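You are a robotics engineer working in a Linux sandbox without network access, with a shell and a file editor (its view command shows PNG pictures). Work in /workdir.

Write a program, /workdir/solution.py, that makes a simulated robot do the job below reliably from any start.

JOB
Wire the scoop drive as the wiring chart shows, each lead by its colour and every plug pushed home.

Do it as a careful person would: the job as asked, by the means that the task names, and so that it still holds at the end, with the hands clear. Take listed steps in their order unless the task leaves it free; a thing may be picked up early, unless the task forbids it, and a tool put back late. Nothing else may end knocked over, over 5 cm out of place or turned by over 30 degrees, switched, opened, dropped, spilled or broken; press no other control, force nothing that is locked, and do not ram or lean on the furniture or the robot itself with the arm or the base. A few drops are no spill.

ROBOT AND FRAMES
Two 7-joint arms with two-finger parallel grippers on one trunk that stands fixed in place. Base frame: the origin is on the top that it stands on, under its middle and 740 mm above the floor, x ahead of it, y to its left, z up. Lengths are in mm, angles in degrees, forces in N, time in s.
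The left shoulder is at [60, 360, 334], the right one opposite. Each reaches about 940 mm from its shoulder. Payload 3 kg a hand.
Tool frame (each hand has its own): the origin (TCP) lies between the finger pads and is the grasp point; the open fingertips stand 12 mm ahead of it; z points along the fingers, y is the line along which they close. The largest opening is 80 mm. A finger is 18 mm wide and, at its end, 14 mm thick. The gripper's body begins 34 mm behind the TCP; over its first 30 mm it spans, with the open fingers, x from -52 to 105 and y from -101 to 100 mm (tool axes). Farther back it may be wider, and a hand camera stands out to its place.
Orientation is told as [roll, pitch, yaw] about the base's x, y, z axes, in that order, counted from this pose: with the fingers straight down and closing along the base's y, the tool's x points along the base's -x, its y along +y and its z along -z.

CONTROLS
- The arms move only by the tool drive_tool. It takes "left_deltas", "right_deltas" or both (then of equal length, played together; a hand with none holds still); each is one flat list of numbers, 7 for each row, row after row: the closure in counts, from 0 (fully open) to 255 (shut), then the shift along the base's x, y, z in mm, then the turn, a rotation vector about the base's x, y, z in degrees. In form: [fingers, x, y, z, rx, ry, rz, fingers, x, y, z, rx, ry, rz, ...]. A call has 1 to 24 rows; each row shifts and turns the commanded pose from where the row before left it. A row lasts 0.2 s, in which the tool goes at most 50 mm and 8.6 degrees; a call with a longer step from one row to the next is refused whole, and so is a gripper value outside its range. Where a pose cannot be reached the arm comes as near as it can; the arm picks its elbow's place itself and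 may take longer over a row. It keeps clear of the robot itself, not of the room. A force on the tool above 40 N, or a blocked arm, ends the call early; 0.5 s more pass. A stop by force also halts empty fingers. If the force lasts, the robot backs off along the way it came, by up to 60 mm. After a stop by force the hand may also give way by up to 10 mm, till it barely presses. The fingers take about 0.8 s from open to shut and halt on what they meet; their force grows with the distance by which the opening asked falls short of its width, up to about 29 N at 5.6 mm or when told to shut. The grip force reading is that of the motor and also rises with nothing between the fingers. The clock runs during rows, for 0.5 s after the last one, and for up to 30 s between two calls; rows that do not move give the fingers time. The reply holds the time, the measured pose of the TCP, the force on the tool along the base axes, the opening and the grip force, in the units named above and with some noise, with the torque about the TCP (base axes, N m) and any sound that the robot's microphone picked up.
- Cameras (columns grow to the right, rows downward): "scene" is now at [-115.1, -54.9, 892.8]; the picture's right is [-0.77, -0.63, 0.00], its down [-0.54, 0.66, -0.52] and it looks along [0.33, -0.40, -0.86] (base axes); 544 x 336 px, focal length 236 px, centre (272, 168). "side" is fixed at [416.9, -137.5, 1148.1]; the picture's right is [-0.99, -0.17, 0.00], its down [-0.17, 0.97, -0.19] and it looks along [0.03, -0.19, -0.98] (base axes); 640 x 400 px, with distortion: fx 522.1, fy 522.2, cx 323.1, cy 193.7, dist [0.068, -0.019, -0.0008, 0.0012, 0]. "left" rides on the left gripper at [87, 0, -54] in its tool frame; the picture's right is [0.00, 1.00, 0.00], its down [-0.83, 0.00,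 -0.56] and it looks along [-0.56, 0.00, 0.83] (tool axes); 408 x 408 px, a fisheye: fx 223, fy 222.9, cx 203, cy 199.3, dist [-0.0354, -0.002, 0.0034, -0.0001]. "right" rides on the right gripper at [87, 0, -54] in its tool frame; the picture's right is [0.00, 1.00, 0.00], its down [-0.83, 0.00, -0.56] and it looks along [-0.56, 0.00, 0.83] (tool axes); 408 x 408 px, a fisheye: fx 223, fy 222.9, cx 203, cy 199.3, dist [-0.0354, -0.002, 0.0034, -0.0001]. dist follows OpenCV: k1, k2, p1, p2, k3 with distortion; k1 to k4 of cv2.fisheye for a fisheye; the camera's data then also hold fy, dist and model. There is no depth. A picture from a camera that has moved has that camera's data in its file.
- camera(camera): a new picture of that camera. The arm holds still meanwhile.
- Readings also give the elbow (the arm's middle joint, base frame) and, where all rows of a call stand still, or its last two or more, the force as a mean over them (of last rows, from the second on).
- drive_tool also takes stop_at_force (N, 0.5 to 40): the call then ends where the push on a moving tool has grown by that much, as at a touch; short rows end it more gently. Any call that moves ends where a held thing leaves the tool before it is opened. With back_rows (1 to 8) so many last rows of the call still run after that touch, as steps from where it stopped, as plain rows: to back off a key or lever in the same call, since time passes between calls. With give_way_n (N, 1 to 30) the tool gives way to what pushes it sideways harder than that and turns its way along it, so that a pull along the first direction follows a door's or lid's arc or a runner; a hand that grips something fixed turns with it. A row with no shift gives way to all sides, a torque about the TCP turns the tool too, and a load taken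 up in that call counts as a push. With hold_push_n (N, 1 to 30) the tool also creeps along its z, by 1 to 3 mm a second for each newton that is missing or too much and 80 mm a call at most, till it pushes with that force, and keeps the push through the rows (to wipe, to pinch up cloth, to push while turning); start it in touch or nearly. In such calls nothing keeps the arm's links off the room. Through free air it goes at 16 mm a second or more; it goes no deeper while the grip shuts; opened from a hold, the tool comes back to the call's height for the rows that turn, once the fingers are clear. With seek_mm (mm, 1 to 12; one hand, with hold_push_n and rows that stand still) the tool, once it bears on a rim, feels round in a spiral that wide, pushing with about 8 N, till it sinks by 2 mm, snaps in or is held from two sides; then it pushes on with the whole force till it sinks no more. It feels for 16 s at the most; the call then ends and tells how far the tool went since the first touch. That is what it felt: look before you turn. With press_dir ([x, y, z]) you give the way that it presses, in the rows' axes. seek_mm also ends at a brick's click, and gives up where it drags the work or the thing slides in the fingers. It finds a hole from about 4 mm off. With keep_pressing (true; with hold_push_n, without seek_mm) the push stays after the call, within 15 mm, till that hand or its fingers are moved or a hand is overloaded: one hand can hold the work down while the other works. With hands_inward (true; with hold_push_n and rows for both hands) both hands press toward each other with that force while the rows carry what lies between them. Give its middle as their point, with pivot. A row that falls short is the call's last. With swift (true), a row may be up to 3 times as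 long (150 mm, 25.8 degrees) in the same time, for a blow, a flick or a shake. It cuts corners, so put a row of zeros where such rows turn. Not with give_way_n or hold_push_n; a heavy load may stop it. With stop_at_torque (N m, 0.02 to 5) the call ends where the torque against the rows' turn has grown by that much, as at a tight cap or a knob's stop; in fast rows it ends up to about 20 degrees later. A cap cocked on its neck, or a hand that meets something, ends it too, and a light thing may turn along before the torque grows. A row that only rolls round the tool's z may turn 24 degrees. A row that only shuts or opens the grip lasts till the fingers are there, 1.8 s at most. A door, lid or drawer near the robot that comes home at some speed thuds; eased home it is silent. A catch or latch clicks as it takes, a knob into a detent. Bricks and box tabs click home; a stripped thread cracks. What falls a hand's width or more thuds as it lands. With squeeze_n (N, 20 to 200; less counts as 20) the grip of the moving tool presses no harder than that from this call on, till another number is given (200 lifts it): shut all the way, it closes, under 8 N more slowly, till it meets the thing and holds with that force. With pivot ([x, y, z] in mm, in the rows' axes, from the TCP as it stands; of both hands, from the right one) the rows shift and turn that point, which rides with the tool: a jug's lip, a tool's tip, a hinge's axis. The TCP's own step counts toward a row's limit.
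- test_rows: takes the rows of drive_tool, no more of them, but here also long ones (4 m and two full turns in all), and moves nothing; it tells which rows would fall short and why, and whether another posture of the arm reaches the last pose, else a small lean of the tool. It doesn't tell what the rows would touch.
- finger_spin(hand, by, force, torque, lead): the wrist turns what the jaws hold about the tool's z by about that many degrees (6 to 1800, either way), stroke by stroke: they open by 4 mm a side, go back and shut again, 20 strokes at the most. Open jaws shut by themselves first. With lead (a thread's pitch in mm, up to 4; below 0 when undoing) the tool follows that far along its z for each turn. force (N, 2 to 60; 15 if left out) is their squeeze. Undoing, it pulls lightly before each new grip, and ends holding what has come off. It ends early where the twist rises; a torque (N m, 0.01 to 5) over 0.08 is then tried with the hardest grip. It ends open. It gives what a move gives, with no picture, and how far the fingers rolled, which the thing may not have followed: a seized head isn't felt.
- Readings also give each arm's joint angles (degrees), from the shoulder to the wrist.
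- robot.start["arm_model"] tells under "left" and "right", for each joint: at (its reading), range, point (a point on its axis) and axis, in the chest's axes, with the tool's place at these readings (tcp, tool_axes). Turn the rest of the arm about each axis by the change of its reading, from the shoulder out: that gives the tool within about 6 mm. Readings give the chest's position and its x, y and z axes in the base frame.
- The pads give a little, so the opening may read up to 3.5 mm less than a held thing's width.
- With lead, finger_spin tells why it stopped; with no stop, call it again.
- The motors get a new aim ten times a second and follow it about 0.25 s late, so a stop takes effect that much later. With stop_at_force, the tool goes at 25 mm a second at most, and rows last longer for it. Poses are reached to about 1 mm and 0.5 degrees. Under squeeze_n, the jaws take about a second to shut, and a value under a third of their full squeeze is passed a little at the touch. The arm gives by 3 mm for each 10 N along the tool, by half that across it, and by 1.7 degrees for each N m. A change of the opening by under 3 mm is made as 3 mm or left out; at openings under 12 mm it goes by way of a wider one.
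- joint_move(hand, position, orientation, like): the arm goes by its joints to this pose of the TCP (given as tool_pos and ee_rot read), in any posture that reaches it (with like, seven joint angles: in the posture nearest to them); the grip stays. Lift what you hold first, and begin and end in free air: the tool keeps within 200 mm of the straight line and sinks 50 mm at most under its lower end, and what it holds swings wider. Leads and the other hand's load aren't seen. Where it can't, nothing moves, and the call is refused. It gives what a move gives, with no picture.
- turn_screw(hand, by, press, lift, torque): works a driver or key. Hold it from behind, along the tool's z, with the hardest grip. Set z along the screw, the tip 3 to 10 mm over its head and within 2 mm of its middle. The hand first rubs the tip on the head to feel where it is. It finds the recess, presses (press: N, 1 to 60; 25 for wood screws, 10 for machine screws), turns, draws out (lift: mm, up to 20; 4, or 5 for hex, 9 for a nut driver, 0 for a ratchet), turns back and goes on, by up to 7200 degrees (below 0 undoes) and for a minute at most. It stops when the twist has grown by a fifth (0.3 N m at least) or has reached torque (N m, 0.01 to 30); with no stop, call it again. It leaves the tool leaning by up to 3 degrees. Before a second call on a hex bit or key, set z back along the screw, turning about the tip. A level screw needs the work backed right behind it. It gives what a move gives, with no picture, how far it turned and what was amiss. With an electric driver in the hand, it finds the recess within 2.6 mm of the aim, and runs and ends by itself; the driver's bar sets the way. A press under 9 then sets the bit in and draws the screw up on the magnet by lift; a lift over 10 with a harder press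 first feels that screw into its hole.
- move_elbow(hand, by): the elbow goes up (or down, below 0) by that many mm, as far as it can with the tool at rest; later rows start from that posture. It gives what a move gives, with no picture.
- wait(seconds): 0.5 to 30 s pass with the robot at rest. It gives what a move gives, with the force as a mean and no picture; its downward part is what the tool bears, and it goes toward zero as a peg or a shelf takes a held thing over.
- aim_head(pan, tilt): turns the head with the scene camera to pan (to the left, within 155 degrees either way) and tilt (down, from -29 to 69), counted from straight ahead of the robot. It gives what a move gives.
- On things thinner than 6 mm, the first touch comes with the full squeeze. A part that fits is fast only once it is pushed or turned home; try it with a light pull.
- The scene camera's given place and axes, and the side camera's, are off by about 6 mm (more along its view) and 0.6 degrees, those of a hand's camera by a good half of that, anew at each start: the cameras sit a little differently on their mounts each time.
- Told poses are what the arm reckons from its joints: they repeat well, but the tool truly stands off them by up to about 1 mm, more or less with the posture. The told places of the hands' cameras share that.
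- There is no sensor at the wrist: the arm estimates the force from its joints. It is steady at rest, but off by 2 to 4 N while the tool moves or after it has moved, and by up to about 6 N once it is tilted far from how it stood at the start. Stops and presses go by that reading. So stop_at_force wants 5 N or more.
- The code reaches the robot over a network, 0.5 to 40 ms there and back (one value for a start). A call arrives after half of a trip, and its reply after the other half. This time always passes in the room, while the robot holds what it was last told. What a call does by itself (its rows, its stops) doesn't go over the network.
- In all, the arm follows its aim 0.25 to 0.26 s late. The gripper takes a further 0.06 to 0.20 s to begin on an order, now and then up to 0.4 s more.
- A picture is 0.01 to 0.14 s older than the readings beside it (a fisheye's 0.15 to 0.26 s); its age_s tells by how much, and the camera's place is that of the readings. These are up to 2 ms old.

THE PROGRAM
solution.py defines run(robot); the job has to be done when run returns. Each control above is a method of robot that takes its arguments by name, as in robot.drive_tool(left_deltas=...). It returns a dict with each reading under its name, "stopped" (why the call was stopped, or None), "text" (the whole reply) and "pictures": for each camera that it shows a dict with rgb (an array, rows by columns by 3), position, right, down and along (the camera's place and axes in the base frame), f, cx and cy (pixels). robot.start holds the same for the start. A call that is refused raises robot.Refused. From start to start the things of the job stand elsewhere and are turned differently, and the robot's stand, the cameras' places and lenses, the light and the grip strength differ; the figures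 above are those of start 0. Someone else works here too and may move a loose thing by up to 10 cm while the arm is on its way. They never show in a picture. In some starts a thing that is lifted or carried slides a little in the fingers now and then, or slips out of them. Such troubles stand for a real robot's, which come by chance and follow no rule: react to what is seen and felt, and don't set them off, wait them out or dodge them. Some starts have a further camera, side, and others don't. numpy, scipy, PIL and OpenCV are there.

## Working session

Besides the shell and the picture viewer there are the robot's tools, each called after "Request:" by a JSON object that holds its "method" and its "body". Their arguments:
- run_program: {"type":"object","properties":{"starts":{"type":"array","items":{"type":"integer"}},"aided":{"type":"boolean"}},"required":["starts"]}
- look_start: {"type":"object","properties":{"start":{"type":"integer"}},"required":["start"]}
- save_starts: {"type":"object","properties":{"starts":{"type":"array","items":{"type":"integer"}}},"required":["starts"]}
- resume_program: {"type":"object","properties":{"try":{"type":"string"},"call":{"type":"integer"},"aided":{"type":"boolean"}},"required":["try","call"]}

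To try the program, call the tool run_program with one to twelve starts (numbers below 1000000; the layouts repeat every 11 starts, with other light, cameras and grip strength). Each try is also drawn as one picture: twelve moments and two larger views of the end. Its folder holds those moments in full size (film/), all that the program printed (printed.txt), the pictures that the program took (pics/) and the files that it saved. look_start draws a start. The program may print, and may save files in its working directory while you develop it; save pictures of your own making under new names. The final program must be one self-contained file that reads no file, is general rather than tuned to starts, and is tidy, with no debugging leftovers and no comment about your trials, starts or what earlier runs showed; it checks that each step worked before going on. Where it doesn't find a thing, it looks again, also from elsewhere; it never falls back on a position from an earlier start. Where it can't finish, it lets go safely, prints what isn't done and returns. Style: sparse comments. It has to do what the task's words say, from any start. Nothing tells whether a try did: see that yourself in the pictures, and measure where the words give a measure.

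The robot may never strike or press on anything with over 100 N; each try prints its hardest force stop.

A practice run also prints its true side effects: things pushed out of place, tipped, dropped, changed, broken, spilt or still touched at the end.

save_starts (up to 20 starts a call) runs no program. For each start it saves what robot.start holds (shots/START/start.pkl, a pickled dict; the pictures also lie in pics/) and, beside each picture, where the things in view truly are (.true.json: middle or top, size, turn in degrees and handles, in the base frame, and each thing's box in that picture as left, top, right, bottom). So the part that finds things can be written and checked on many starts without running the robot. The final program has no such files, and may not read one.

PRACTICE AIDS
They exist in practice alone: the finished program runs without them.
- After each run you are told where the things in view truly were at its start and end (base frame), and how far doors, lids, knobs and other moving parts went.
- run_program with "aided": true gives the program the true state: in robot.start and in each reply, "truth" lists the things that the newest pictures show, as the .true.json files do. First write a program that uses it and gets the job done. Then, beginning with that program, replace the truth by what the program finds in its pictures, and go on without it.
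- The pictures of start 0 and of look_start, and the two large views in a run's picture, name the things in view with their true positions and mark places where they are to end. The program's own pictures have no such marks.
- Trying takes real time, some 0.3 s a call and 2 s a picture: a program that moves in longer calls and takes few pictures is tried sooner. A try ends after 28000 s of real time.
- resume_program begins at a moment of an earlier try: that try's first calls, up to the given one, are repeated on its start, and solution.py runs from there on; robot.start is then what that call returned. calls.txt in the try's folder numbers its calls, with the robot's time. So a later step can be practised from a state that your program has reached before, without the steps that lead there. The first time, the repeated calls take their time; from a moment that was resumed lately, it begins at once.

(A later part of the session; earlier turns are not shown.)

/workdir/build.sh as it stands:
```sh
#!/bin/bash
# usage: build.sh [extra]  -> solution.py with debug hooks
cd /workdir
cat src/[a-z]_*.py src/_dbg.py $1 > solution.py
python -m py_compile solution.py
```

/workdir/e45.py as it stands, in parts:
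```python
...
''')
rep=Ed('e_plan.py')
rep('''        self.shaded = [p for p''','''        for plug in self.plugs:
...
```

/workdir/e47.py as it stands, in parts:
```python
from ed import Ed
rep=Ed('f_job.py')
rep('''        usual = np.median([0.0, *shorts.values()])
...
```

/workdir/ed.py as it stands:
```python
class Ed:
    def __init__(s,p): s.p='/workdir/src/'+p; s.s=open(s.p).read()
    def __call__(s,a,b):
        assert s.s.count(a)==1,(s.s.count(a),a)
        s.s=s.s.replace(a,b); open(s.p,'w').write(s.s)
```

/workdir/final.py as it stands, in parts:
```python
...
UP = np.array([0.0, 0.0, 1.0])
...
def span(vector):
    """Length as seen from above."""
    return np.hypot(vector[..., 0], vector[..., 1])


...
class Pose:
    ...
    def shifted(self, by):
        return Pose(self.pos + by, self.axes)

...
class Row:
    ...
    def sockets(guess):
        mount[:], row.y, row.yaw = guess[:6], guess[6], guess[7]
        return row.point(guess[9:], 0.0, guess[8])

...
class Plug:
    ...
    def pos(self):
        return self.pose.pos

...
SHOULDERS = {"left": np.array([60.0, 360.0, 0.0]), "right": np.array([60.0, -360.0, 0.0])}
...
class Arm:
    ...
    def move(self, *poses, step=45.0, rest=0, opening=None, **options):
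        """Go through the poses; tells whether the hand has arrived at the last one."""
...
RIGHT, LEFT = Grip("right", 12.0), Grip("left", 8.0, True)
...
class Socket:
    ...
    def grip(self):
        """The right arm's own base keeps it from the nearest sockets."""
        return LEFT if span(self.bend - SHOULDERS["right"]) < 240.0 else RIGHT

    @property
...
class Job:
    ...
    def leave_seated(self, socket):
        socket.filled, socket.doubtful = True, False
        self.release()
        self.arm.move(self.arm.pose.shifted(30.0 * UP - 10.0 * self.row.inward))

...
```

```bash
cd /workdir; n=$(grep -n "limit at 45" runs/053_start210/log.txt | head -1 | cut -d: -f1); sed -n "$((n-26)),+42p" runs/053_start210/log.txt | sed -E "s/'press_dir[^]]*\]//; s/stops so far.*//" | cut -c1-250
```

```text
   red [('ins', 424.0, 35), ('rel', 424.0, -61), ('rel', 424.0, -63), ('rel', 424.0, -86), ('rel', 424.0, -195), ('rak', 424.0, -2)]
   orange [('ins', 297.0, -22), ('rel', 297.0, -75), ('rel', 297.0, -83), ('rel', 297.0, -100), ('rel', 297.0, -104), ('rak', 297.0, -63), ('rak', 604.0, -50)]
   black [('rak', 490.0, -51), ('rak', 852.0, -63)]
   green [('ins', 542.0, 22), ('rel', 542.0, 2), ('rel', 542.0, -6), ('rel', 542.0, -31), ('rel', 542.0, -33), ('rak', 542.0, -4), ('rel', 911.0, -25), ('rel', 911.0, -45)]
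   blue [('rel', 380.0, 4), ('rel', 380.0, -4), ('rel', 380.0, -21), ('rel', 380.0, -130), ('rel', 380.0, -133), ('rak', 380.0, -18), ('ins', 824.0, -7), ('rel', 824.0, -52), ('rel', 824.0, -60), ('rel', 824.0, -80), ('rel', 824.0, -82), ('rak', 824.
MOVE insert red (424,144,6) right s302 via (424,144,6) v35 None
right 15 {} [ 421.2 -294.1  110.3] [0.0, -11.8, 5.9] 31.1 [-1.4, -0.1, 0.5] [ -9.  -1.  18. 169.  -8.   1.  11.] None t=283 
look 31
CLOSE [-2.9 -0.3  0. ] 0 0.70 lit 5.4 
right 2 {} [ 417.3 -295.1   39.6] [0.2, -12.3, 5.9] 21.0 [-0.9, -0.1, 0.4] [ 47.  27. -48. 158. -64. -22.  64.] None t=285 
right 1 {'stop_at_force': 12} [ 417.5 -295.1   18.9] [0.0, -12.1, 5.5] 21.0 [-1.4, -0.3, 0.4] [ 48.  33. -46. 157. -59. -27.  62.] None t=286 
right 5 {} [ 417.5 -295.1   18.8] [0.0, -12.1, 5.5] 12.3 [-1.4, -0.3, 0.5] [ 48.  33. -47. 157. -59. -27.  62.] None t=288 
right 8 {'hold_push_n': 21.0, , 'squeeze_n': 20.0} [ 417.9 -294.9   18.6] [0.2, -12.3, 5.3] 12.3 [-2.7, -1.6, 21.1] [ 48.  34. -47. 157. -58. -28.  62.] None t=290 
right 3 {'squeeze_n': 200.0} [ 417.2 -295.5   21.5] [0.0, -12.0, 5.5] 12.3 [-0.7, -0.6, -1.6] [ 46.  32. -45. 158. -58. -25.  60.] None t=291 
level -0.5
free
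right 4 {} [ 417.7 -295.2   52.1] [0.0, -12.1, 5.5] 12.3 [-1.1, 0.0, -1.1] [ 42.  21. -44. 159. -66. -16.  63.] None t=293 
right 2 {} [ 420.5 -295.2   75.1] [0.0, -11.8, 6.0] 12.3 [-0.5, -0.1, -0.1] [ 13.  10. -16. 161. -65.  -5.  56.] None t=294 
test [ 302.3 -163.8   46.2] every row is in reach
right 11 {} [ 303.4 -245.9   74.8] [0.0, -12.0, 90.0] 12.3 [-0.3, -1.2, 0.3] [  15.   12.  -14.  158. -122.  -18.   34.] None t=296 
right 7 {} [ 301.4 -193.5   46. ] [0.0, -13.6, 90.1] 12.3 [-0.6, -1.0, 0.8] [ -20.   21.   27.  158. -110.   -5.   24.] None t=298 
angles (0.0, 1.5)
right 2 {} [ 302.5 -179.9   44.9] [0.0, -13.6, 90.1] 12.3 [-0.4, -1.0, 1.5] [ -18.   21.   27.  158. -108.   -4.   25.] None t=299 
right 10 {'hold_push_n': 26.0, , 'seek_mm': 4} [ 302.3 -169.7   46.7] [0.0, -10.6, 89.9] 12.3 [-2.0, -2.5, -0.1] [-11.  18.  24. 162. -87.  -3.   9.] stopped in row 10 (right hand): it sank and bears again, or is held from two sides; the commanded po
PUSH 26.0 4 3.2 t=304 the right tool went since the first touch: [0.1, 8.1, 1.3] | heard: snap | stopped in row 10 (right hand
right 3 {} [ 302.3 -169.7   46.6] [0.0, -10.6, 89.9] 21.3 [-1.5, -1.9, -1.1] [-11.  18.  24. 162. -87.  -3.   9.] None t=305 
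right 1 {} [ 303.1 -162.    49. ] [1.5, -9.5, 89.7] 23.8 [-1.2, -0.7, -0.8] [-10.  14.  31. 168. -44.  -3. -26.] stopped in row 1 (right hand): the force on the tool passed its limit at 45 N (the readings are from after the stop); the commanded pose 
right 2 {} [ 304.7 -161.    70.4] [0.9, -11.3, 89.5] 21.0 [-0.4, 0.2, -0.4] [-24.   8.  69. 169.  52.   1. -98.] stopped in row 2 (right hand): the force on the tool passed its limit at 40 N (the readings are from after the stop); the commanded pose 
right 13 {} [ 740.  -319.7  240. ] [5.1, 10.0, 90.6] 0.0 [-0.9, 0.3, -2.1] [-19.  36.  32.  85. -28.  73. -70.] None t=314 
look 32
jump right [ 740.1 -319.9  240.6] [  5.  32.   1.  86. -11.  69. -80.] None t=316 
right 9 {} [ 430.  -320.   239.3] [10.2, 9.8, 92.0] 0.0 [-0.3, -0.2, 0.0] [  6. -16.   4. 150.  -8.  59. -77.] None t=318 
look 33
   orange [('ins', 297.0, -137), ('rel', 297.0, -120), ('rel', 297.0, -128), ('rel', 297.0, -145), ('rel', 297.0, -44), ('rak', 604.0, -33)]
   black [('rak', 489.0, -50), ('rak', 852.0, -63)]
   green [('ins', 541.0, 21), ('rel', 541.0, 4), ('rel', 541.0, -4), ('rel', 541.0, -29), ('rel', 541.0, -31), ('rak', 541.0, -4), ('rel', 911.0, -23), ('rel', 911.0, -47)]
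   blue [('rel', 381.0, 5), ('rel', 381.0, -3), ('rel', 381.0, -20), ('rel', 381.0, -23), ('rel', 381.0, -25), ('rak', 381.0, -13), ('ins', 825.0, -7), ('rel', 825.0, -47), ('rel', 825.0, -55), ('rel', 825.0, -76), ('rel', 825.0, -78), ('rak', 825.0,
MOVE rake orange (604,60,13) None s466 via (604,144,0) v-33 None
right 8 {} [ 604.2 -181.3   41.7] [-0.2, -26.0, 89.8] 10.1 [-1.9, -0.9, 0.7] [   3.   34.   13.  122.   45.   26. -117.] None t=328 
right 1 {'stop_at_force': 12} [ 603.6 -180.3   16.8] [-0.2, -26.0, 90.2] 10.1 [-0.9, -0.1, 0.5] [   2.   37.   14.  120.   46.   24. -119.] None t=330 
right 11 {'stop_at_force': 25} [ 604.  -277.8   15.3] [0.2, -10.4, 89.8] 10.1 [0.5, -0.7, -0.2] [  12.   34.   -3.  124.   31.   24. -109.] None t=334 
right 1 {} [ 604.7 -270.6   35.4] [0.2, -9.6, 89.8] 10.1 [0.2, -0.8, -0.3] [  14.   32.   -5.  124.   29.   25. -106.] None t=335 
right 2 {} [ 604.8 -270.4   35.5] [0.2, -9.6, 89.8] 30.0 [0.0, -1.0, 0.1] [  14.   32.   -5.  124.   29.   25. -106.] None t=336 
```

```bash
cd /workdir; grep -l "SETBACK" runs/053_*/log.txt; ./lg.sh runs/053_start186 runs/053_start205 runs/053_start184 runs/053_start221
```

```text
runs/053_start184/log.txt
runs/053_start186/log.txt
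runs/053_start205/log.txt
runs/053_start221/log.txt
== runs/053_start186
rake red (300,62,-3) s251 via (300,120,0) v-52
relocate red (296,122,-19) rightR s251 via (768,180,350) v-28 |c 0.46 L16.1
rake red (460,165,-168) s138 via (459,120,0) v-6
insert red (465,124,-171) leftR s138 via (300,144,175) v45 -> (364,142,5) |c 0.59 L12.2 |p5.3+
relocate orange (520,134,-20) s415 via (792,216,-15) v-8 |c 0.74 L9.2
rake black (407,79,172) s465 via (407,120,0) v-22
insert orange (495,133,161) s317 via (372,180,161) v36 -> (537,176,-5) |c 0.68 L3.6 |p1.6+
insert orange (530,224,-17) s415 via (530,224,-17) v11 |c 0.79 L14.6 |p-4.4 NO |p-1.4+
insert red (349,162,7) leftR s251 via (349,162,7) v7 |c 0.70 L17.0
SETBACK something is in the fingers way [344.9 -309.8 25.8] 21.1 [66. 55. 2. 81. -14. 43. -98.]
INSPECT False [1:0 0:-100 1:2 1:0 0:-100 0:-100 0:-100 0:-100 0:-100 0:-100]
insert red (349,163,3) leftR s251 via (349,163,4) v-4 |c 0.70 L4.8
SETBACK something is in the fingers way [345.8 -307.7 21.9] 21.1 [67. 55. 2. 81. -13. 42. -98.]
INSPECT False [1:0 0:-100 1:2 1:0 0:-100 0:-100 0:-100 0:-100 0:-100 0:-100]
insert red (348,162,2) leftR s251 via (348,162,2) v-33 |c 0.70 L4.3 |p3.1+
insert black (408,118,-176) s465 via (360,240,184) v5 -> (690,121,12) |c 0.58 L6.6 |rim |p1.9+
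relocate black (705,118,36) rightC s661 via (708,192,-6) v-33 |c 0.88 L7.2
insert black (711,192,3) s661 via (711,192,3) v39 |c 0.90 L1.7 |p2.8+
insert green (734,144,4) s728 via (792,216,4) v20 -> (442,138,166) |c 0.75 L5.6 |p3.2+
insert green (438,144,168) s515 via (438,144,168) v29 |c 0.72 L1.9 |rim |p1.7+
insert blue (789,264,-6) s840 via (840,120,11) v29 -> (478,199,173) |c 0.78 L1.4 |p1.3+
insert blue (485,214,-177) s564 via (485,214,183) v29 |c 0.72 L2.4 |p1.2+
INSPECT False [1:-1 1:0 1:3 1:3 1:0 1:0 1:1 1:-1 1:0 1:0]
END [] t=784 
== runs/053_start205
relocate black (440,112,177) s465 via (396,168,185) v7 |c 0.83 L2.6
relocate red (508,269,-4) s251 via (612,120,17) v-26 |c 0.74 L14.1
insert red (314,220,-172) leftR s139 via (312,204,188) v29 -> (365,139,7) |c 0.70 L8.8 |p2.8+
relocate red (364,156,14) rightRC s251 via (360,192,351) v-25 |c 0.92 L23.5
relocate red (360,187,-3) rightRC s251 via (360,144,364) v-24 |c 0.94 L7.0
relocate red (361,139,21) rightRC s251 via (360,192,351) v-25 |c 0.98 L3.3
relocate red (361,187,-3) rightRC s251 via (360,144,364) v-24 |c 0.94 L7.3
SETBACK the arm fell short [308.3 -331.8 45.5] 19.9 [117. -9. -121. 172. -24. 16. -152.]
insert red (361,187,-1) leftR s251 via (361,187,-1) v-39 |c 0.68 L8.1 |p5.5+
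rake green (471,39,178) s515 via (471,120,0) v-70
relocate orange (484,139,-9) rightC s415 via (876,204,-12) v-39 |c 0.96 L34.8
insert orange (571,146,164) s317 via (384,228,164) v22 -> (536,183,-7) |c 0.68 L12.6 |p3.3+
insert orange (497,251,-28) s415 via (497,251,-28) v9 |c 0.76 L15.9 |p-4.3 NO |p0.4+
insert black (760,135,7) s662 via (760,135,7) v39 -> (410,159,176) |c 0.91 L1.8 |p2.7+
insert black (393,160,170) s465 via (393,160,170) v29 |c 0.89 L1.4 |rim |p2.6+
insert green (471,122,-174) s515 via (471,122,186) v-12 -> (794,57,37) |c 0.73 L4.0 |rim |p3.6+
rake green (790,75,35) s728 via (790,120,0) v5
insert green (791,117,16) s728 via (791,117,16) v29 |c 0.77 L9.6 |p3.0+
insert blue (742,267,2) s840 via (744,120,15) v27 -> (479,201,173) |c 0.79 L2.2 |p2.5+
insert blue (493,231,-173) s565 via (493,231,187) v30 |c 0.76 L0.9 |p2.6+
INSPECT False [1:-1 1:0 1:2 1:-1 1:0 1:0 1:2 1:0 1:1 1:-1]
END [] t=776 stops so far: 1, the hardest at 40 N
== runs/053_start184
rake red (323,48,-2) s252 via (323,156,0) v-47
relocate orange (378,174,-3) rightR s416 via (780,192,350) v-6 |c 0.65 L1.8
relocate red (304,136,-27) rightR s252 via (672,192,349) v-25 |c 0.64 L0.8
insert red (368,125,168) leftR s140 via (300,132,168) v50 -> (365,147,4) |c 0.76 L0.3 |p1.5+
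rake red (344,162,17) s252 via (344,132,0) v5
relocate red (350,128,21) rightRC s252 via (360,180,354) v-28 |c 0.92 L16.7
relocate red (358,176,-3) rightRC s252 via (348,132,366) v-31 |c 0.93 L4.4
SETBACK the arm fell short [305.3 -323.4 45.8] 19.9 [121. -8. -122. 173. -22. 16. -156.]
insert red (359,177,-2) leftR s252 via (359,177,-2) v-43 |c 0.72 L4.1
SETBACK something is in the fingers way [357.8 -323.7 22.9] 21.1 [68. 58. -1. 76. -10. 43. -107.]
INSPECT False [1:0 0:-99 0:-99 0:-99 0:-99 0:-99 0:-99 0:-99 0:-99 0:-99]
insert red (359,176,-2) leftR s252 via (359,176,-2) v-71 |c 0.72 L2.9
SETBACK something is in the fingers way [358.7 -323.7 22.5] 21.1 [66. 59. 1. 75. -12. 44. -106.]
INSPECT False [1:1 0:-100 0:-100 0:-100 0:-100 0:-100 0:-100 0:-100 0:-100 0:-100]
insert red (358,176,-2) leftR s252 via (358,176,-2) v-1 |c 0.71 L1.9 |p-0.1+
insert orange (468,165,180) s318 via (360,132,172) v28 -> (541,159,-0) |c 0.68 L9.7 |p2.6+
insert orange (540,190,-7) s416 via (540,190,-7) v12 |c 0.74 L14.0 |p-2.5+
insert black (521,109,-178) s465 via (372,240,182) v22 -> (708,138,9) |c 0.86 L1.4 |p1.3+
insert black (731,141,22) s663 via (731,141,22) v29 |c 0.91 L2.2 |p0.9+
insert green (743,230,-4) s728 via (732,132,2) v22 -> (443,144,168) |c 0.72 L7.4 |p-0.2+
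insert green (437,164,179) s516 via (437,164,179) v29 |c 0.73 L1.5 |p1.9+
insert blue (700,237,-3) s841 via (700,237,-3) v29 -> (477,190,170) |c 0.77 L1.6 |p-0.8+
insert blue (495,234,-172) s565 via (495,234,188) v29 |c 0.74 L1.1 |p1.7+
INSPECT False [1:0 1:0 1:2 1:0 1:0 1:0 1:0 1:1 1:0 1:0]
END [] t=793 
== runs/053_start221
relocate red (504,160,20) s302 via (780,168,7) v-28 |c 0.70 L0.8
rake red (472,210,-171) s190 via (472,144,0) v4
relocate red (470,143,172) s190 via (396,144,176) v-9 |c 0.69 L2.6
insert red (396,145,177) leftR s190 via (300,144,177) v58 -> (416,144,5) |c 0.79 L2.0 |p0.2+
insert red (406,170,5) s302 via (406,170,5) v-20 |c 0.73 L35.0
SETBACK the arm fell short [303.1 -246. 73.1] 12.0 [-31. 16. 59. 155. 147. -12. -210.]
INSPECT False [1:2 0:-101 0:-101 0:-101 0:-101 0:-101 0:-101 0:-101 0:-101 0:-101]
insert red (421,144,6) s302 via (421,144,6) v35 |c 0.71 L5.0
SETBACK the arm fell short [216.3 -261.3 106.4] 12.0 [13. -6. -15. 174. -135. -15. 54.]
INSPECT False [1:1 0:-100 0:-100 0:-100 0:-100 0:-100 0:-100 0:-100 0:-100 0:-100]
insert red (419,142,6) s302 via (419,142,6) v9 |c 0.71 L2.1 |p2.4+
rake orange (604,61,14) s465 via (604,144,0) v-30
relocate green (540,146,168) s565 via (408,228,189) v-8 |c 0.66 L15.0
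relocate orange (607,141,-6) s465 via (720,228,-15) v-4 |c 0.74 L8.9
rake black (497,94,149) s515 via (497,120,0) v-35
insert orange (421,142,165) s368 via (444,120,159) v27 -> (586,183,-8) |c 0.70 L0.1 |p0.7+
insert orange (552,240,-29) s465 via (552,240,-29) v27 |c 0.73 L4.1 |p1.7+
insert black (491,117,170) s515 via (491,117,170) v-6 -> (787,54,38) |c 0.83 L2.0 |p-0.1+
rake black (791,74,33) s712 via (791,120,0) v8
insert black (791,118,16) s712 via (791,118,16) v39 |c 0.92 L1.4 |p1.1+
insert green (773,171,11) s778 via (780,120,16) v36 -> (505,202,-177) |c 0.77 L3.7 |p1.0+
insert green (507,222,-166) s565 via (507,222,194) v29 |c 0.71 L1.1 |p-0.0+
insert blue (821,208,-6) s890 via (696,144,7) v23 -> (523,162,165) |c 0.78 L1.9 |p6.7 NO |neck |k |p1.4+
insert blue (536,207,-178) s615 via (536,207,182) v30 |c 0.75 L0.3 |p-0.2+
INSPECT False [1:1 1:0 1:1 1:0 1:0 1:0 1:0 1:-1 1:0 1:0]
END [] t=799 stops so far: 1, the hardest at 40 N
```

```bash
cd /workdir; for r in 184 186; do n=$(grep -n "fingers' way" runs/053_start$r/log.txt | head -1 | cut -d: -f1); sed -n "$((n-9)),+10p" runs/053_start$r/log.txt | sed -E "s/'press_dir[^]]*\]//; s/stops so far.*//" | cut -c1-330; echo; done; for r in 186 205; do grep -B12 -A8 "PUSH 26.0 4 -4" runs/053_start$r/log.txt | sed -E "s/'press_dir[^]]*\]//; s/stops so far.*//" | cut -c1-330; echo; done
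```

```text
elbow left [ 299.4 -258.8  239.3] [ 52.  33.  23.  86. -16.  74. -12.] None t=321 left hand out of reach, approached as far as the arm can: row 1
left 14 {} [ 356.  -326.1  110.1] [0.3, 8.1, 177.9] 31.0 [-0.2, -1.4, -0.4] [ 46.  54.  30.  77. -39.  56. -94.] None t=325 
jump left [ 356.3 -325.8  109.6] [  69.   49.   -2.   79.   -8.   49. -109.] None t=327 
look 33
CLOSE [1.5 1.1 0. ] 0 0.72 lit 4.1 
left 2 {} [ 357.7 -325.    40.5] [0.1, 8.2, 177.9] 21.1 [0.7, 0.0, 1.4] [  69.   56.   -1.   76.   -9.   44. -108.] None t=328 
left 1 {'stop_at_force': 12} [ 357.2 -325.9   22.6] [-0.2, 7.8, 177.9] 21.3 [-1.8, 2.4, 9.4] [  68.   59.   -1.   74.   -9.   44. -108.] None t=330 
left 1 {'stop_at_force': 12} [ 357.1 -325.9   22.6] [0.2, 8.3, 178.0] 21.5 [-3.2, 4.0, 17.7] [  69.   58.   -1.   75.  -10.   43. -107.] None t=331 
left 1 {} [ 357.8 -323.7   22.9] [0.3, 8.1, 178.0] 21.1 [-1.5, 1.0, 2.7] [  68.   58.   -1.   76.  -10.   43. -107.] None t=331 
SETBACK something is in the fingers' way [ 357.8 -323.7   22.9] 21.1 [  68.   58.   -1.   76.  -10.   43. -107.]
left 3 {} [ 357.9 -324.    22.9] [0.3, 8.1, 178.1] 30.0 [-0.4, -0.4, 2.4] [  68.   58.   -1.   76.  -10.   43. -107.] None t=333 

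elbow left [ 299.4 -259.4  239.4] [ 50.  33.  26.  87. -18.  73. -11.] None t=374 left hand out of reach, approached as far as the arm can: row 1
left 13 {} [ 347.1 -312.6  109.8] [-0.1, 8.2, -173.3] 31.1 [-1.8, -0.6, 0.9] [ 45.  52.  31.  81. -40.  56. -84.] None t=377 
jump left [ 346.7 -312.9  110.3] [ 67.  47.   2.  82. -12.  50. -98.] None t=378 
look 35
CLOSE [-0.1  0.9  0. ] -2 0.70 lit 17.0 
left 2 {} [ 346.6 -310.7   38.9] [0.2, 7.9, -175.2] 21.1 [-1.0, -1.0, 0.6] [ 66.  54.   2.  81. -13.  43. -98.] None t=380 
left 1 {'stop_at_force': 12} [ 346.7 -311.8   25.9] [0.1, 7.9, -175.8] 21.1 [-1.1, -1.8, 3.2] [ 66.  55.   2.  80. -14.  43. -98.] stopped in row 1 (left hand): the force on the tool changed by as much as was asked; the commanded pose now lies on the row's line, as far along as the tool got t=381 stopped in row 1 (left hand): th
left 1 {'stop_at_force': 12} [ 345.9 -311.9   24.1] [-0.2, 8.5, -175.9] 21.2 [-2.2, -1.3, 12.8] [ 67.  56.   2.  80. -14.  43. -98.] None t=382 
left 1 {} [ 344.9 -309.8   25.8] [-0.2, 8.4, -175.9] 21.1 [-0.1, -2.5, 1.6] [ 66.  55.   2.  81. -14.  43. -98.] None t=383 
SETBACK something is in the fingers' way [ 344.9 -309.8   25.8] 21.1 [ 66.  55.   2.  81. -14.  43. -98.]
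left 3 {} [ 345.3 -310.5   26. ] [-0.2, 8.4, -175.9] 29.9 [-0.7, -1.4, 1.1] [ 66.  55.   2.  81. -14.  43. -98.] None t=384 

right 8 {'hold_push_n': 21.0, , 'squeeze_n': 20.0} [ 526.5 -371.1   18.4] [0.1, -12.3, -18.1] 12.2 [-4.3, -2.7, 20.7] [  9.  28. -10. 147.  -9.  -6.  27.] None t=319 
right 3 {'squeeze_n': 200.0} [ 525.4 -370.9   19.1] [-0.1, -12.0, -18.0] 12.1 [-0.3, -0.8, -0.9] [  9.  27. -10. 147.  -9.  -5.  27.] None t=321 
level -0.3
free
right 4 {} [ 525.  -370.8   49.2] [-0.1, -12.0, -18.0] 12.1 [0.5, -0.9, -1.2] [  9.  22. -11. 149.  -9.  -1.  27.] None t=322 
right 3 {} [ 526.8 -372.8   76. ] [0.0, -12.1, -17.1] 12.1 [0.4, -1.0, 0.5] [  8.  16. -10. 150.  -9.   2.  25.] None t=323 
test [ 414.6 -162.9   45.4] every row is in reach
right 13 {} [ 415.  -245.3   74.5] [0.1, -11.8, 90.1] 12.1 [2.4, -1.8, -2.1] [-58.  21.  60. 160. -34.  11. -56.] None t=326 
right 7 {} [ 414.3 -191.8   43.7] [-0.3, -13.5, 90.0] 12.1 [0.3, -1.0, -1.9] [-30.  25.  39. 156. -39.   3. -45.] None t=328 
angles (0.0, 1.5)
right 2 {} [ 414.7 -179.3   45.3] [0.5, -13.5, 89.8] 12.1 [1.9, -0.6, -3.2] [-30.  25.  41. 155. -38.   5. -44.] None t=329 
right 10 {'hold_push_n': 26.0, , 'seek_mm': 4} [ 414.7 -161.1   46.8] [0.5, -10.5, 89.7] 12.1 [-1.5, -2.0, -1.2] [-22.  24.  38. 153. -37.   7. -40.] stopped in row 10 (right hand): it sank and bears again, or is held from two sides; the commanded pose is now the measured one t=337 the right tool went since the first touch: [0.1
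PUSH 26.0 4 -4.4 t=337 the right tool went since the first touch: [0.1, 2.6, 0.8] | stopped in row 10 (right hand): it sank and
right 4 {} [ 414.6 -161.2   46.8] [0.5, -10.5, 89.7] 17.0 [-0.8, -0.3, -1.4] [-22.  24.  38. 153. -37.   7. -40.] None t=338 
right 1 {} [ 414.8 -171.3   40.6] [-0.3, -16.7, 90.1] 17.0 [0.6, 0.2, -1.1] [-29.  28.  39. 155. -39.   1. -45.] None t=339 
right 5 {} [ 414.8 -171.5   40.4] [-0.3, -16.7, 90.1] 12.1 [0.6, -0.1, -1.0] [-29.  28.  39. 155. -39.   1. -45.] None t=341 
right 3 {} [ 414.7 -172.5   42.6] [-0.1, -11.9, 89.8] 12.1 [2.0, -2.1, -2.7] [-24.  24.  37. 154. -38.   4. -42.] None t=342 
right 10 {'hold_push_n': 30.0, } [ 414.6 -164.4   42.9] [0.2, -11.5, 89.5] 12.1 [-1.7, -29.3, 1.6] [-22.  24.  36. 154. -38.   5. -40.] None t=344 heard: snap
PUSH 30.0 None -1.4 t=344 heard: snap
right 1 {} [ 414.6 -164.5   42.8] [0.2, -11.7, 89.4] 12.1 [0.2, -11.9, 0.1] [-22.  25.  36. 154. -37.   5. -41.] None t=345 
right 3 {} [ 414.7 -164.5   42.8] [0.2, -11.8, 89.5] 21.1 [-0.5, -2.1, -1.1] [-22.  25.  37. 154. -37.   5. -41.] None t=347 

right 8 {'hold_push_n': 21.0, , 'squeeze_n': 20.0} [ 494.2 -397.2   17.3] [0.2, -11.9, -27.0] 12.3 [-5.2, -2.6, 21.7] [ 10.  27. -19. 150. -35.  -8.  55.] None t=506 
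right 3 {'squeeze_n': 200.0} [ 493.5 -397.2   20.1] [0.2, -12.0, -26.8] 12.0 [-2.0, -0.9, -0.3] [ 10.  26. -19. 150. -35.  -8.  55.] None t=507 
level 0.8
free
right 4 {} [ 493.4 -397.4   49.4] [0.1, -11.9, -26.8] 12.0 [-0.8, -1.8, -0.9] [  6.  20. -16. 152. -35.  -3.  53.] None t=508 
right 3 {} [ 494.5 -397.5   75.8] [0.1, -12.1, -27.7] 12.0 [-1.8, -0.3, -0.6] [  2.  14. -12. 153. -33.   2.  52.] None t=509 
test [ 414.6 -161.9   43.1] every row is in reach
right 15 {} [ 415.1 -244.9   74. ] [0.0, -12.0, 89.5] 12.0 [-1.3, -1.4, -0.7] [-64.  26.  63. 158. -50.  15. -44.] None t=513 
right 7 {} [ 413.7 -190.4   42.4] [-0.1, -13.2, 90.5] 12.0 [-0.8, -1.6, 0.2] [-39.  30.  45. 153. -59.   9. -30.] None t=515 
angles (0.0, 1.5)
right 2 {} [ 415.6 -178.3   42. ] [-0.3, -13.6, 90.1] 12.0 [-2.1, -2.4, -0.8] [-36.  30.  44. 152. -60.   8. -28.] None t=516 
right 10 {'hold_push_n': 26.0, , 'seek_mm': 4} [ 414.3 -160.3   45.3] [-0.1, -10.5, 90.0] 12.0 [-2.3, -2.8, -0.3] [-32.  29.  44. 151. -58.  11. -25.] stopped in row 10 (right hand): it sank and bears again, or is held from two sides; the commanded pose is now the measured one t=523 the right tool went since the first touch: [-0
PUSH 26.0 4 -4.3 t=523 the right tool went since the first touch: [-0.7, 4.7, 2.4] | 
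right 4 {} [ 414.3 -160.3   45.2] [-0.1, -10.5, 90.0] 16.9 [-3.6, -1.5, -0.4] [-32.  29.  44. 151. -58.  11. -25.] None t=525 
right 1 {} [ 414.6 -171.    40.2] [0.0, -16.7, 90.1] 16.9 [-1.8, 0.6, -1.0] [-37.  33.  44. 152. -59.   6. -29.] None t=526 
right 5 {} [ 414.5 -170.3   40.2] [0.0, -16.7, 90.1] 12.2 [-1.4, -0.2, -1.1] [-37.  33.  43. 152. -59.   6. -29.] None t=528 
right 3 {} [ 414.6 -170.8   42.3] [0.1, -12.0, 90.0] 12.2 [-2.5, -0.4, 4.2] [-34.  30.  44. 151. -58.  10. -27.] None t=529 
right 10 {'hold_push_n': 30.0, } [ 414.5 -165.3   41.9] [0.3, -11.7, 89.7] 12.2 [-5.6, -27.6, 7.2] [-33.  30.  44. 151. -58.  10. -26.] None t=531 heard: snap | 
PUSH 30.0 None 0.4 t=531 heard: snap | 
right 1 {} [ 414.6 -165.4   41.8] [0.2, -12.0, 90.1] 12.2 [-4.4, -9.8, 4.7] [-33.  30.  44. 151. -58.  10. -27.] None t=532 
right 3 {} [ 414.6 -165.5   41.7] [0.1, -12.1, 90.2] 21.3 [-1.6, -0.3, -0.2] [-33.  30.  43. 151. -58.   9. -26.] None t=534 
```

```bash
cd /workdir; cp -r src old/src_053; cp final.py old/final_053.py; cat > e48.py <<'E'
from ed import Ed
rep=Ed('f_job.py')
rep('''self.arm.move(self.arm.pose.shifted(30.0 * UP - 10.0 * self.row.inward))''','''self.arm.move(self.arm.pose.shifted(30.0 * UP - 10.0 * self.row.inward), step=8.0)''')
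rep=Ed('e_plan.py')
rep('''        """The right arm's own base keeps it from the nearest sockets."""
        return LEFT if span(self.bend - SHOULDERS["right"]) < 240.0 else RIGHT
''','''        """The right arm's own base keeps it from the nearest sockets, the more so if the lead trails that way."""
        nearest = 275.0 if self.twin.pos[0] < self.pos[0] else 240.0
        return LEFT if span(self.bend - SHOULDERS["right"]) < nearest else RIGHT
''')
E
python e48.py; ./build.sh; ./tidy.sh
```

```text
unused def relocate
unused def rake
1637 lines; long: [] []
```

Request:
{"method": "run_program", "body": {"starts": [232,243,254,265,200,187]}}

```text
start 232: the program ran to its end; ended at 769 s after 428 calls; force stops 0; side effects: none; picture: runs/054_start232/film.png
truly, at the start (base frame, mm): red lead middle [356.0, -360.0, 3.0]; red plug middle [207.0, -410.0, 7.0], turned 109.0 degrees; red plug middle [505.0, -310.0, 7.0], turned -71.0 degrees; orange lead middle [451.0, -242.0, 3.0]; orange plug middle [297.0, -274.0, 7.0], turned 102.0 degrees; orange plug middle [604.0, -211.0, 7.0], turned -78.0 degrees; black lead middle [670.0, -196.0, 3.0]; black plug middle [488.0, -211.0, 6.0], turned 95.0 degrees; black plug middle [853.0, -180.0, 6.0], turned -85.0 degrees; green lead middle [726.0, -285.0, 3.0]; green plug middle [541.0, -259.0, 6.0], turned 82.0 degrees; green plug middle [910.0, -310.0, 6.0], turned -98.0 degrees; blue lead middle [603.0, -378.0, 3.0]; blue plug middle [375.0, -398.0, 7.0], turned 95.0 degrees; blue plug middle [830.0, -358.0, 7.0], turned -85.0 degrees; wiring chart middle [512.0, 37.0, 140.0], turned 1.0 degrees
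truly, at the end (base frame, mm): red lead middle [256.0, -247.0, 26.0]; red plug middle [190.0, -164.0, 34.0], turned 0.0 degrees; red plug middle [302.0, -164.0, 34.0], turned 0.0 degrees; orange lead middle [407.0, -248.0, 25.0]; orange plug middle [368.0, -164.0, 34.0], turned 0.0 degrees; orange plug middle [465.0, -164.0, 34.0], turned 0.0 degrees; black lead middle [619.0, -249.0, 18.0]; black plug middle [515.0, -163.0, 34.0], turned 0.0 degrees; black plug middle [712.0, -163.0, 34.0], turned 0.0 degrees; green lead middle [666.0, -249.0, 20.0]; green plug middle [565.0, -164.0, 34.0], turned 0.0 degrees; green plug middle [778.0, -164.0, 34.0], turned 0.0 degrees; blue lead middle [757.0, -263.0, 17.0]; blue plug middle [615.0, -162.0, 34.0], turned 0.0 degrees; blue plug middle [890.0, -162.0, 34.0], turned 0.0 degrees; wiring chart middle [512.0, 37.0, 140.0], turned 1.0 degrees
truly, parts that move: stapler arm turns from 0 (shut) to 9 (open) degrees: -0 at the start, -0 to -0 on the way, -0 at the end

start 243: the program ran to its end; ended at 779 s after 410 calls; force stops 0; side effects: none; picture: runs/054_start243/film.png
truly, at the start (base frame, mm): red lead middle [356.0, -360.0, 3.0]; red plug middle [207.0, -410.0, 7.0], turned 109.0 degrees; red plug middle [505.0, -310.0, 7.0], turned -71.0 degrees; orange lead middle [451.0, -242.0, 3.0]; orange plug middle [297.0, -274.0, 7.0], turned 102.0 degrees; orange plug middle [604.0, -211.0, 7.0], turned -78.0 degrees; black lead middle [670.0, -196.0, 3.0]; black plug middle [488.0, -211.0, 6.0], turned 95.0 degrees; black plug middle [853.0, -180.0, 6.0], turned -85.0 degrees; green lead middle [726.0, -285.0, 3.0]; green plug middle [541.0, -259.0, 6.0], turned 82.0 degrees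; green plug middle [910.0, -310.0, 6.0], turned -98.0 degrees; blue lead middle [603.0, -378.0, 3.0]; blue plug middle [375.0, -398.0, 7.0], turned 95.0 degrees; blue plug middle [830.0, -358.0, 7.0], turned -85.0 degrees; wiring chart middle [512.0, 37.0, 140.0], turned 1.0 degrees
truly, at the end (base frame, mm): red lead middle [256.0, -247.0, 27.0]; red plug middle [190.0, -164.0, 34.0], turned 0.0 degrees; red plug middle [302.0, -164.0, 34.0], turned 0.0 degrees; orange lead middle [407.0, -248.0, 24.0]; orange plug middle [368.0, -164.0, 34.0], turned 0.0 degrees; orange plug middle [465.0, -164.0, 34.0], turned 0.0 degrees; black lead middle [619.0, -249.0, 18.0]; black plug middle [515.0, -163.0, 34.0], turned 0.0 degrees; black plug middle [712.0, -163.0, 34.0], turned 0.0 degrees; green lead middle [666.0, -249.0, 20.0]; green plug middle [565.0, -164.0, 34.0], turned 0.0 degrees; green plug middle [778.0, -164.0, 34.0], turned 0.0 degrees; blue lead middle [756.0, -263.0, 17.0]; blue plug middle [615.0, -162.0, 34.0], turned 0.0 degrees; blue plug middle [890.0, -162.0, 34.0], turned -1.0 degrees; wiring chart middle [512.0, 37.0, 140.0], turned 1.0 degrees
truly, parts that move: stapler arm turns from 0 (shut) to 9 (open) degrees: -0 at the start, -0 to -0 on the way, -0 at the end

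start 254: the program ran to its end; ended at 812 s after 432 calls; force stops 0; side effects: none; picture: runs/054_start254/film.png
truly, at the start (base frame, mm): red lead middle [356.0, -360.0, 3.0]; red plug middle [207.0, -410.0, 7.0], turned 109.0 degrees; red plug middle [505.0, -310.0, 7.0], turned -71.0 degrees; orange lead middle [451.0, -242.0, 3.0]; orange plug middle [297.0, -274.0, 7.0], turned 102.0 degrees; orange plug middle [604.0, -211.0, 7.0], turned -78.0 degrees; black lead middle [670.0, -196.0, 3.0]; black plug middle [488.0, -211.0, 6.0], turned 95.0 degrees; black plug middle [853.0, -180.0, 6.0], turned -85.0 degrees; green lead middle [726.0, -285.0, 3.0]; green plug middle [541.0, -259.0, 6.0], turned 82.0 degrees; green plug middle [910.0, -310.0, 6.0], turned -98.0 degrees; blue lead middle [603.0, -378.0, 3.0]; blue plug middle [375.0, -398.0, 7.0], turned 95.0 degrees; blue plug middle [830.0, -358.0, 7.0], turned -85.0 degrees; wiring chart middle [512.0, 37.0, 140.0], turned 1.0 degrees
truly, at the end (base frame, mm): red lead middle [256.0, -247.0, 26.0]; red plug middle [190.0, -164.0, 34.0], turned 0.0 degrees; red plug middle [302.0, -164.0, 35.0], turned 0.0 degrees; orange lead middle [413.0, -248.0, 23.0]; orange plug middle [368.0, -164.0, 34.0], turned 0.0 degrees; orange plug middle [465.0, -164.0, 34.0], turned 1.0 degrees; black lead middle [619.0, -248.0, 17.0]; black plug middle [515.0, -163.0, 34.0], turned 0.0 degrees; black plug middle [712.0, -163.0, 34.0], turned 0.0 degrees; green lead middle [666.0, -249.0, 21.0]; green plug middle [565.0, -164.0, 34.0], turned 0.0 degrees; green plug middle [778.0, -164.0, 34.0], turned 0.0 degrees; blue lead middle [756.0, -263.0, 17.0]; blue plug middle [615.0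, -162.0, 34.0], turned 0.0 degrees; blue plug middle [890.0, -162.0, 34.0], turned 0.0 degrees; wiring chart middle [512.0, 37.0, 140.0], turned 1.0 degrees
truly, parts that move: stapler arm turns from 0 (shut) to 9 (open) degrees: -0 at the start, -0 to -0 on the way, -0 at the end

start 265: the program ran to its end; ended at 739 s after 398 calls; force stops 0; side effects: none; picture: runs/054_start265/film.png
truly, at the start (base frame, mm): red lead middle [356.0, -360.0, 3.0]; red plug middle [207.0, -410.0, 7.0], turned 109.0 degrees; red plug middle [505.0, -310.0, 7.0], turned -71.0 degrees; orange lead middle [451.0, -242.0, 3.0]; orange plug middle [297.0, -274.0, 7.0], turned 102.0 degrees; orange plug middle [604.0, -211.0, 7.0], turned -78.0 degrees; black lead middle [670.0, -196.0, 3.0]; black plug middle [488.0, -211.0, 6.0], turned 95.0 degrees; black plug middle [853.0, -180.0, 6.0], turned -85.0 degrees; green lead middle [726.0, -285.0, 3.0]; green plug middle [541.0, -259.0, 6.0], turned 82.0 degrees; green plug middle [910.0, -310.0, 6.0], turned -98.0 degrees; blue lead middle [603.0, -378.0, 3.0]; blue plug middle [375.0, -398.0, 7.0], turned 95.0 degrees; blue plug middle [830.0, -358.0, 7.0], turned -85.0 degrees; wiring chart middle [512.0, 37.0, 140.0], turned 1.0 degrees
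truly, at the end (base frame, mm): red lead middle [256.0, -247.0, 26.0]; red plug middle [190.0, -164.0, 34.0], turned 0.0 degrees; red plug middle [302.0, -164.0, 35.0], turned 0.0 degrees; orange lead middle [407.0, -248.0, 26.0]; orange plug middle [368.0, -164.0, 35.0], turned 0.0 degrees; orange plug middle [465.0, -164.0, 34.0], turned 0.0 degrees; black lead middle [619.0, -249.0, 18.0]; black plug middle [515.0, -163.0, 34.0], turned 0.0 degrees; black plug middle [712.0, -163.0, 34.0], turned 0.0 degrees; green lead middle [666.0, -249.0, 21.0]; green plug middle [565.0, -164.0, 34.0], turned 0.0 degrees; green plug middle [778.0, -164.0, 34.0], turned 0.0 degrees; blue lead middle [757.0, -263.0, 17.0]; blue plug middle [615.0, -162.0, 34.0], turned 0.0 degrees; blue plug middle [890.0, -162.0, 34.0], turned -1.0 degrees; wiring chart middle [512.0, 37.0, 140.0], turned 1.0 degrees
truly, parts that move: stapler arm turns from 0 (shut) to 9 (open) degrees: -0 at the start, -0 to -0 on the way, -0 at the end

start 200: the program ran to its end; ended at 695 s after 375 calls; force stops 0; side effects: none; picture: runs/054_start200/film.png
truly, at the start (base frame, mm): red lead middle [285.0, -449.0, 4.0]; red plug middle [129.0, -461.0, 7.0], turned 92.0 degrees; red plug middle [443.0, -456.0, 7.0], turned -94.0 degrees; orange lead middle [300.0, -263.0, 3.0]; orange plug middle [144.0, -273.0, 7.0], turned 94.0 degrees; orange plug middle [456.0, -250.0, 7.0], turned -85.0 degrees; black lead middle [672.0, -296.0, 7.0]; black plug middle [493.0, -269.0, 6.0], turned 72.0 degrees; black plug middle [849.0, -274.0, 7.0], turned -76.0 degrees; green lead middle [578.0, -329.0, 5.0]; green plug middle [395.0, -336.0, 6.0], turned 86.0 degrees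; green plug middle [762.0, -310.0, 6.0], turned -87.0 degrees; blue lead middle [532.0, -448.0, 3.0]; blue plug middle [305.0, -464.0, 7.0], turned 93.0 degrees; blue plug middle [760.0, -438.0, 7.0], turned -86.0 degrees; wiring chart middle [490.0, -16.0, 140.0], turned 0.0 degrees
truly, at the end (base frame, mm): red lead middle [205.0, -297.0, 21.0]; red plug middle [141.0, -214.0, 34.0], turned 2.0 degrees; red plug middle [252.0, -214.0, 34.0], turned 0.0 degrees; orange lead middle [357.0, -299.0, 26.0]; orange plug middle [318.0, -215.0, 35.0], turned 1.0 degrees; orange plug middle [415.0, -216.0, 34.0], turned 0.0 degrees; black lead middle [570.0, -299.0, 19.0]; black plug middle [465.0, -213.0, 34.0], turned 0.0 degrees; black plug middle [662.0, -213.0, 34.0], turned 0.0 degrees; green lead middle [613.0, -298.0, 20.0]; green plug middle [515.0, -214.0, 34.0], turned 0.0 degrees; green plug middle [728.0, -214.0, 34.0], turned 0.0 degrees; blue lead middle [706.0, -313.0, 17.0]; blue plug middle [565.0, -212.0, 34.0], turned 0.0 degrees; blue plug middle [840.0, -212.0, 34.0], turned 0.0 degrees; wiring chart middle [490.0, -16.0, 140.0], turned 0.0 degrees
truly, parts that move: stapler arm turns from 0 (shut) to 9 (open) degrees: -0 at the start, -0 to -0 on the way, -0 at the end

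start 187: the program ran to its end; ended at 611 s after 329 calls; force stops 0; side effects: none; picture: runs/054_start187/film.png
truly, at the start (base frame, mm): red lead middle [143.0, -237.0, 4.0]; red plug middle [-13.0, -255.0, 7.0], turned 99.0 degrees; red plug middle [297.0, -208.0, 7.0], turned -81.0 degrees; orange lead middle [240.0, -240.0, 3.0]; orange plug middle [85.0, -225.0, 7.0], turned 84.0 degrees; orange plug middle [397.0, -256.0, 7.0], turned -96.0 degrees; black lead middle [650.0, -241.0, 3.0]; black plug middle [472.0, -196.0, 6.0], turned 76.0 degrees; black plug middle [827.0, -286.0, 6.0], turned -104.0 degrees; green lead middle [729.0, -311.0, 3.0]; green plug middle [543.0, -320.0, 6.0], turned 93.0 degrees; green plug middle [916.0, -301.0, 6.0], turned -87.0 degrees; blue lead middle [459.0, -407.0, 3.0]; blue plug middle [231.0, -396.0, 7.0], turned 87.0 degrees; blue plug middle [687.0, -418.0, 7.0], turned -93.0 degrees; wiring chart middle [496.0, 33.0, 140.0], turned 0.0 degrees
truly, at the end (base frame, mm): red lead middle [205.0, -247.0, 28.0]; red plug middle [140.0, -164.0, 34.0], turned 0.0 degrees; red plug middle [252.0, -164.0, 35.0], turned 0.0 degrees; orange lead middle [357.0, -248.0, 24.0]; orange plug middle [318.0, -164.0, 34.0], turned -1.0 degrees; orange plug middle [415.0, -164.0, 34.0], turned 0.0 degrees; black lead middle [569.0, -249.0, 18.0]; black plug middle [465.0, -163.0, 34.0], turned 0.0 degrees; black plug middle [662.0, -163.0, 34.0], turned 0.0 degrees; green lead middle [616.0, -249.0, 21.0]; green plug middle [515.0, -164.0, 34.0], turned 0.0 degrees; green plug middle [728.0, -164.0, 34.0], turned 0.0 degrees; blue lead middle [706.0, -263.0, 17.0]; blue plug middle [565.0,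 -162.0, 34.0], turned 0.0 degrees; blue plug middle [840.0, -162.0, 34.0], turned -1.0 degrees; wiring chart middle [496.0, 33.0, 140.0], turned 0.0 degrees
truly, parts that move: stapler arm turns from 0 (shut) to 9 (open) degrees: -0 at the start, -0 to -0 on the way, -0 at the end
```

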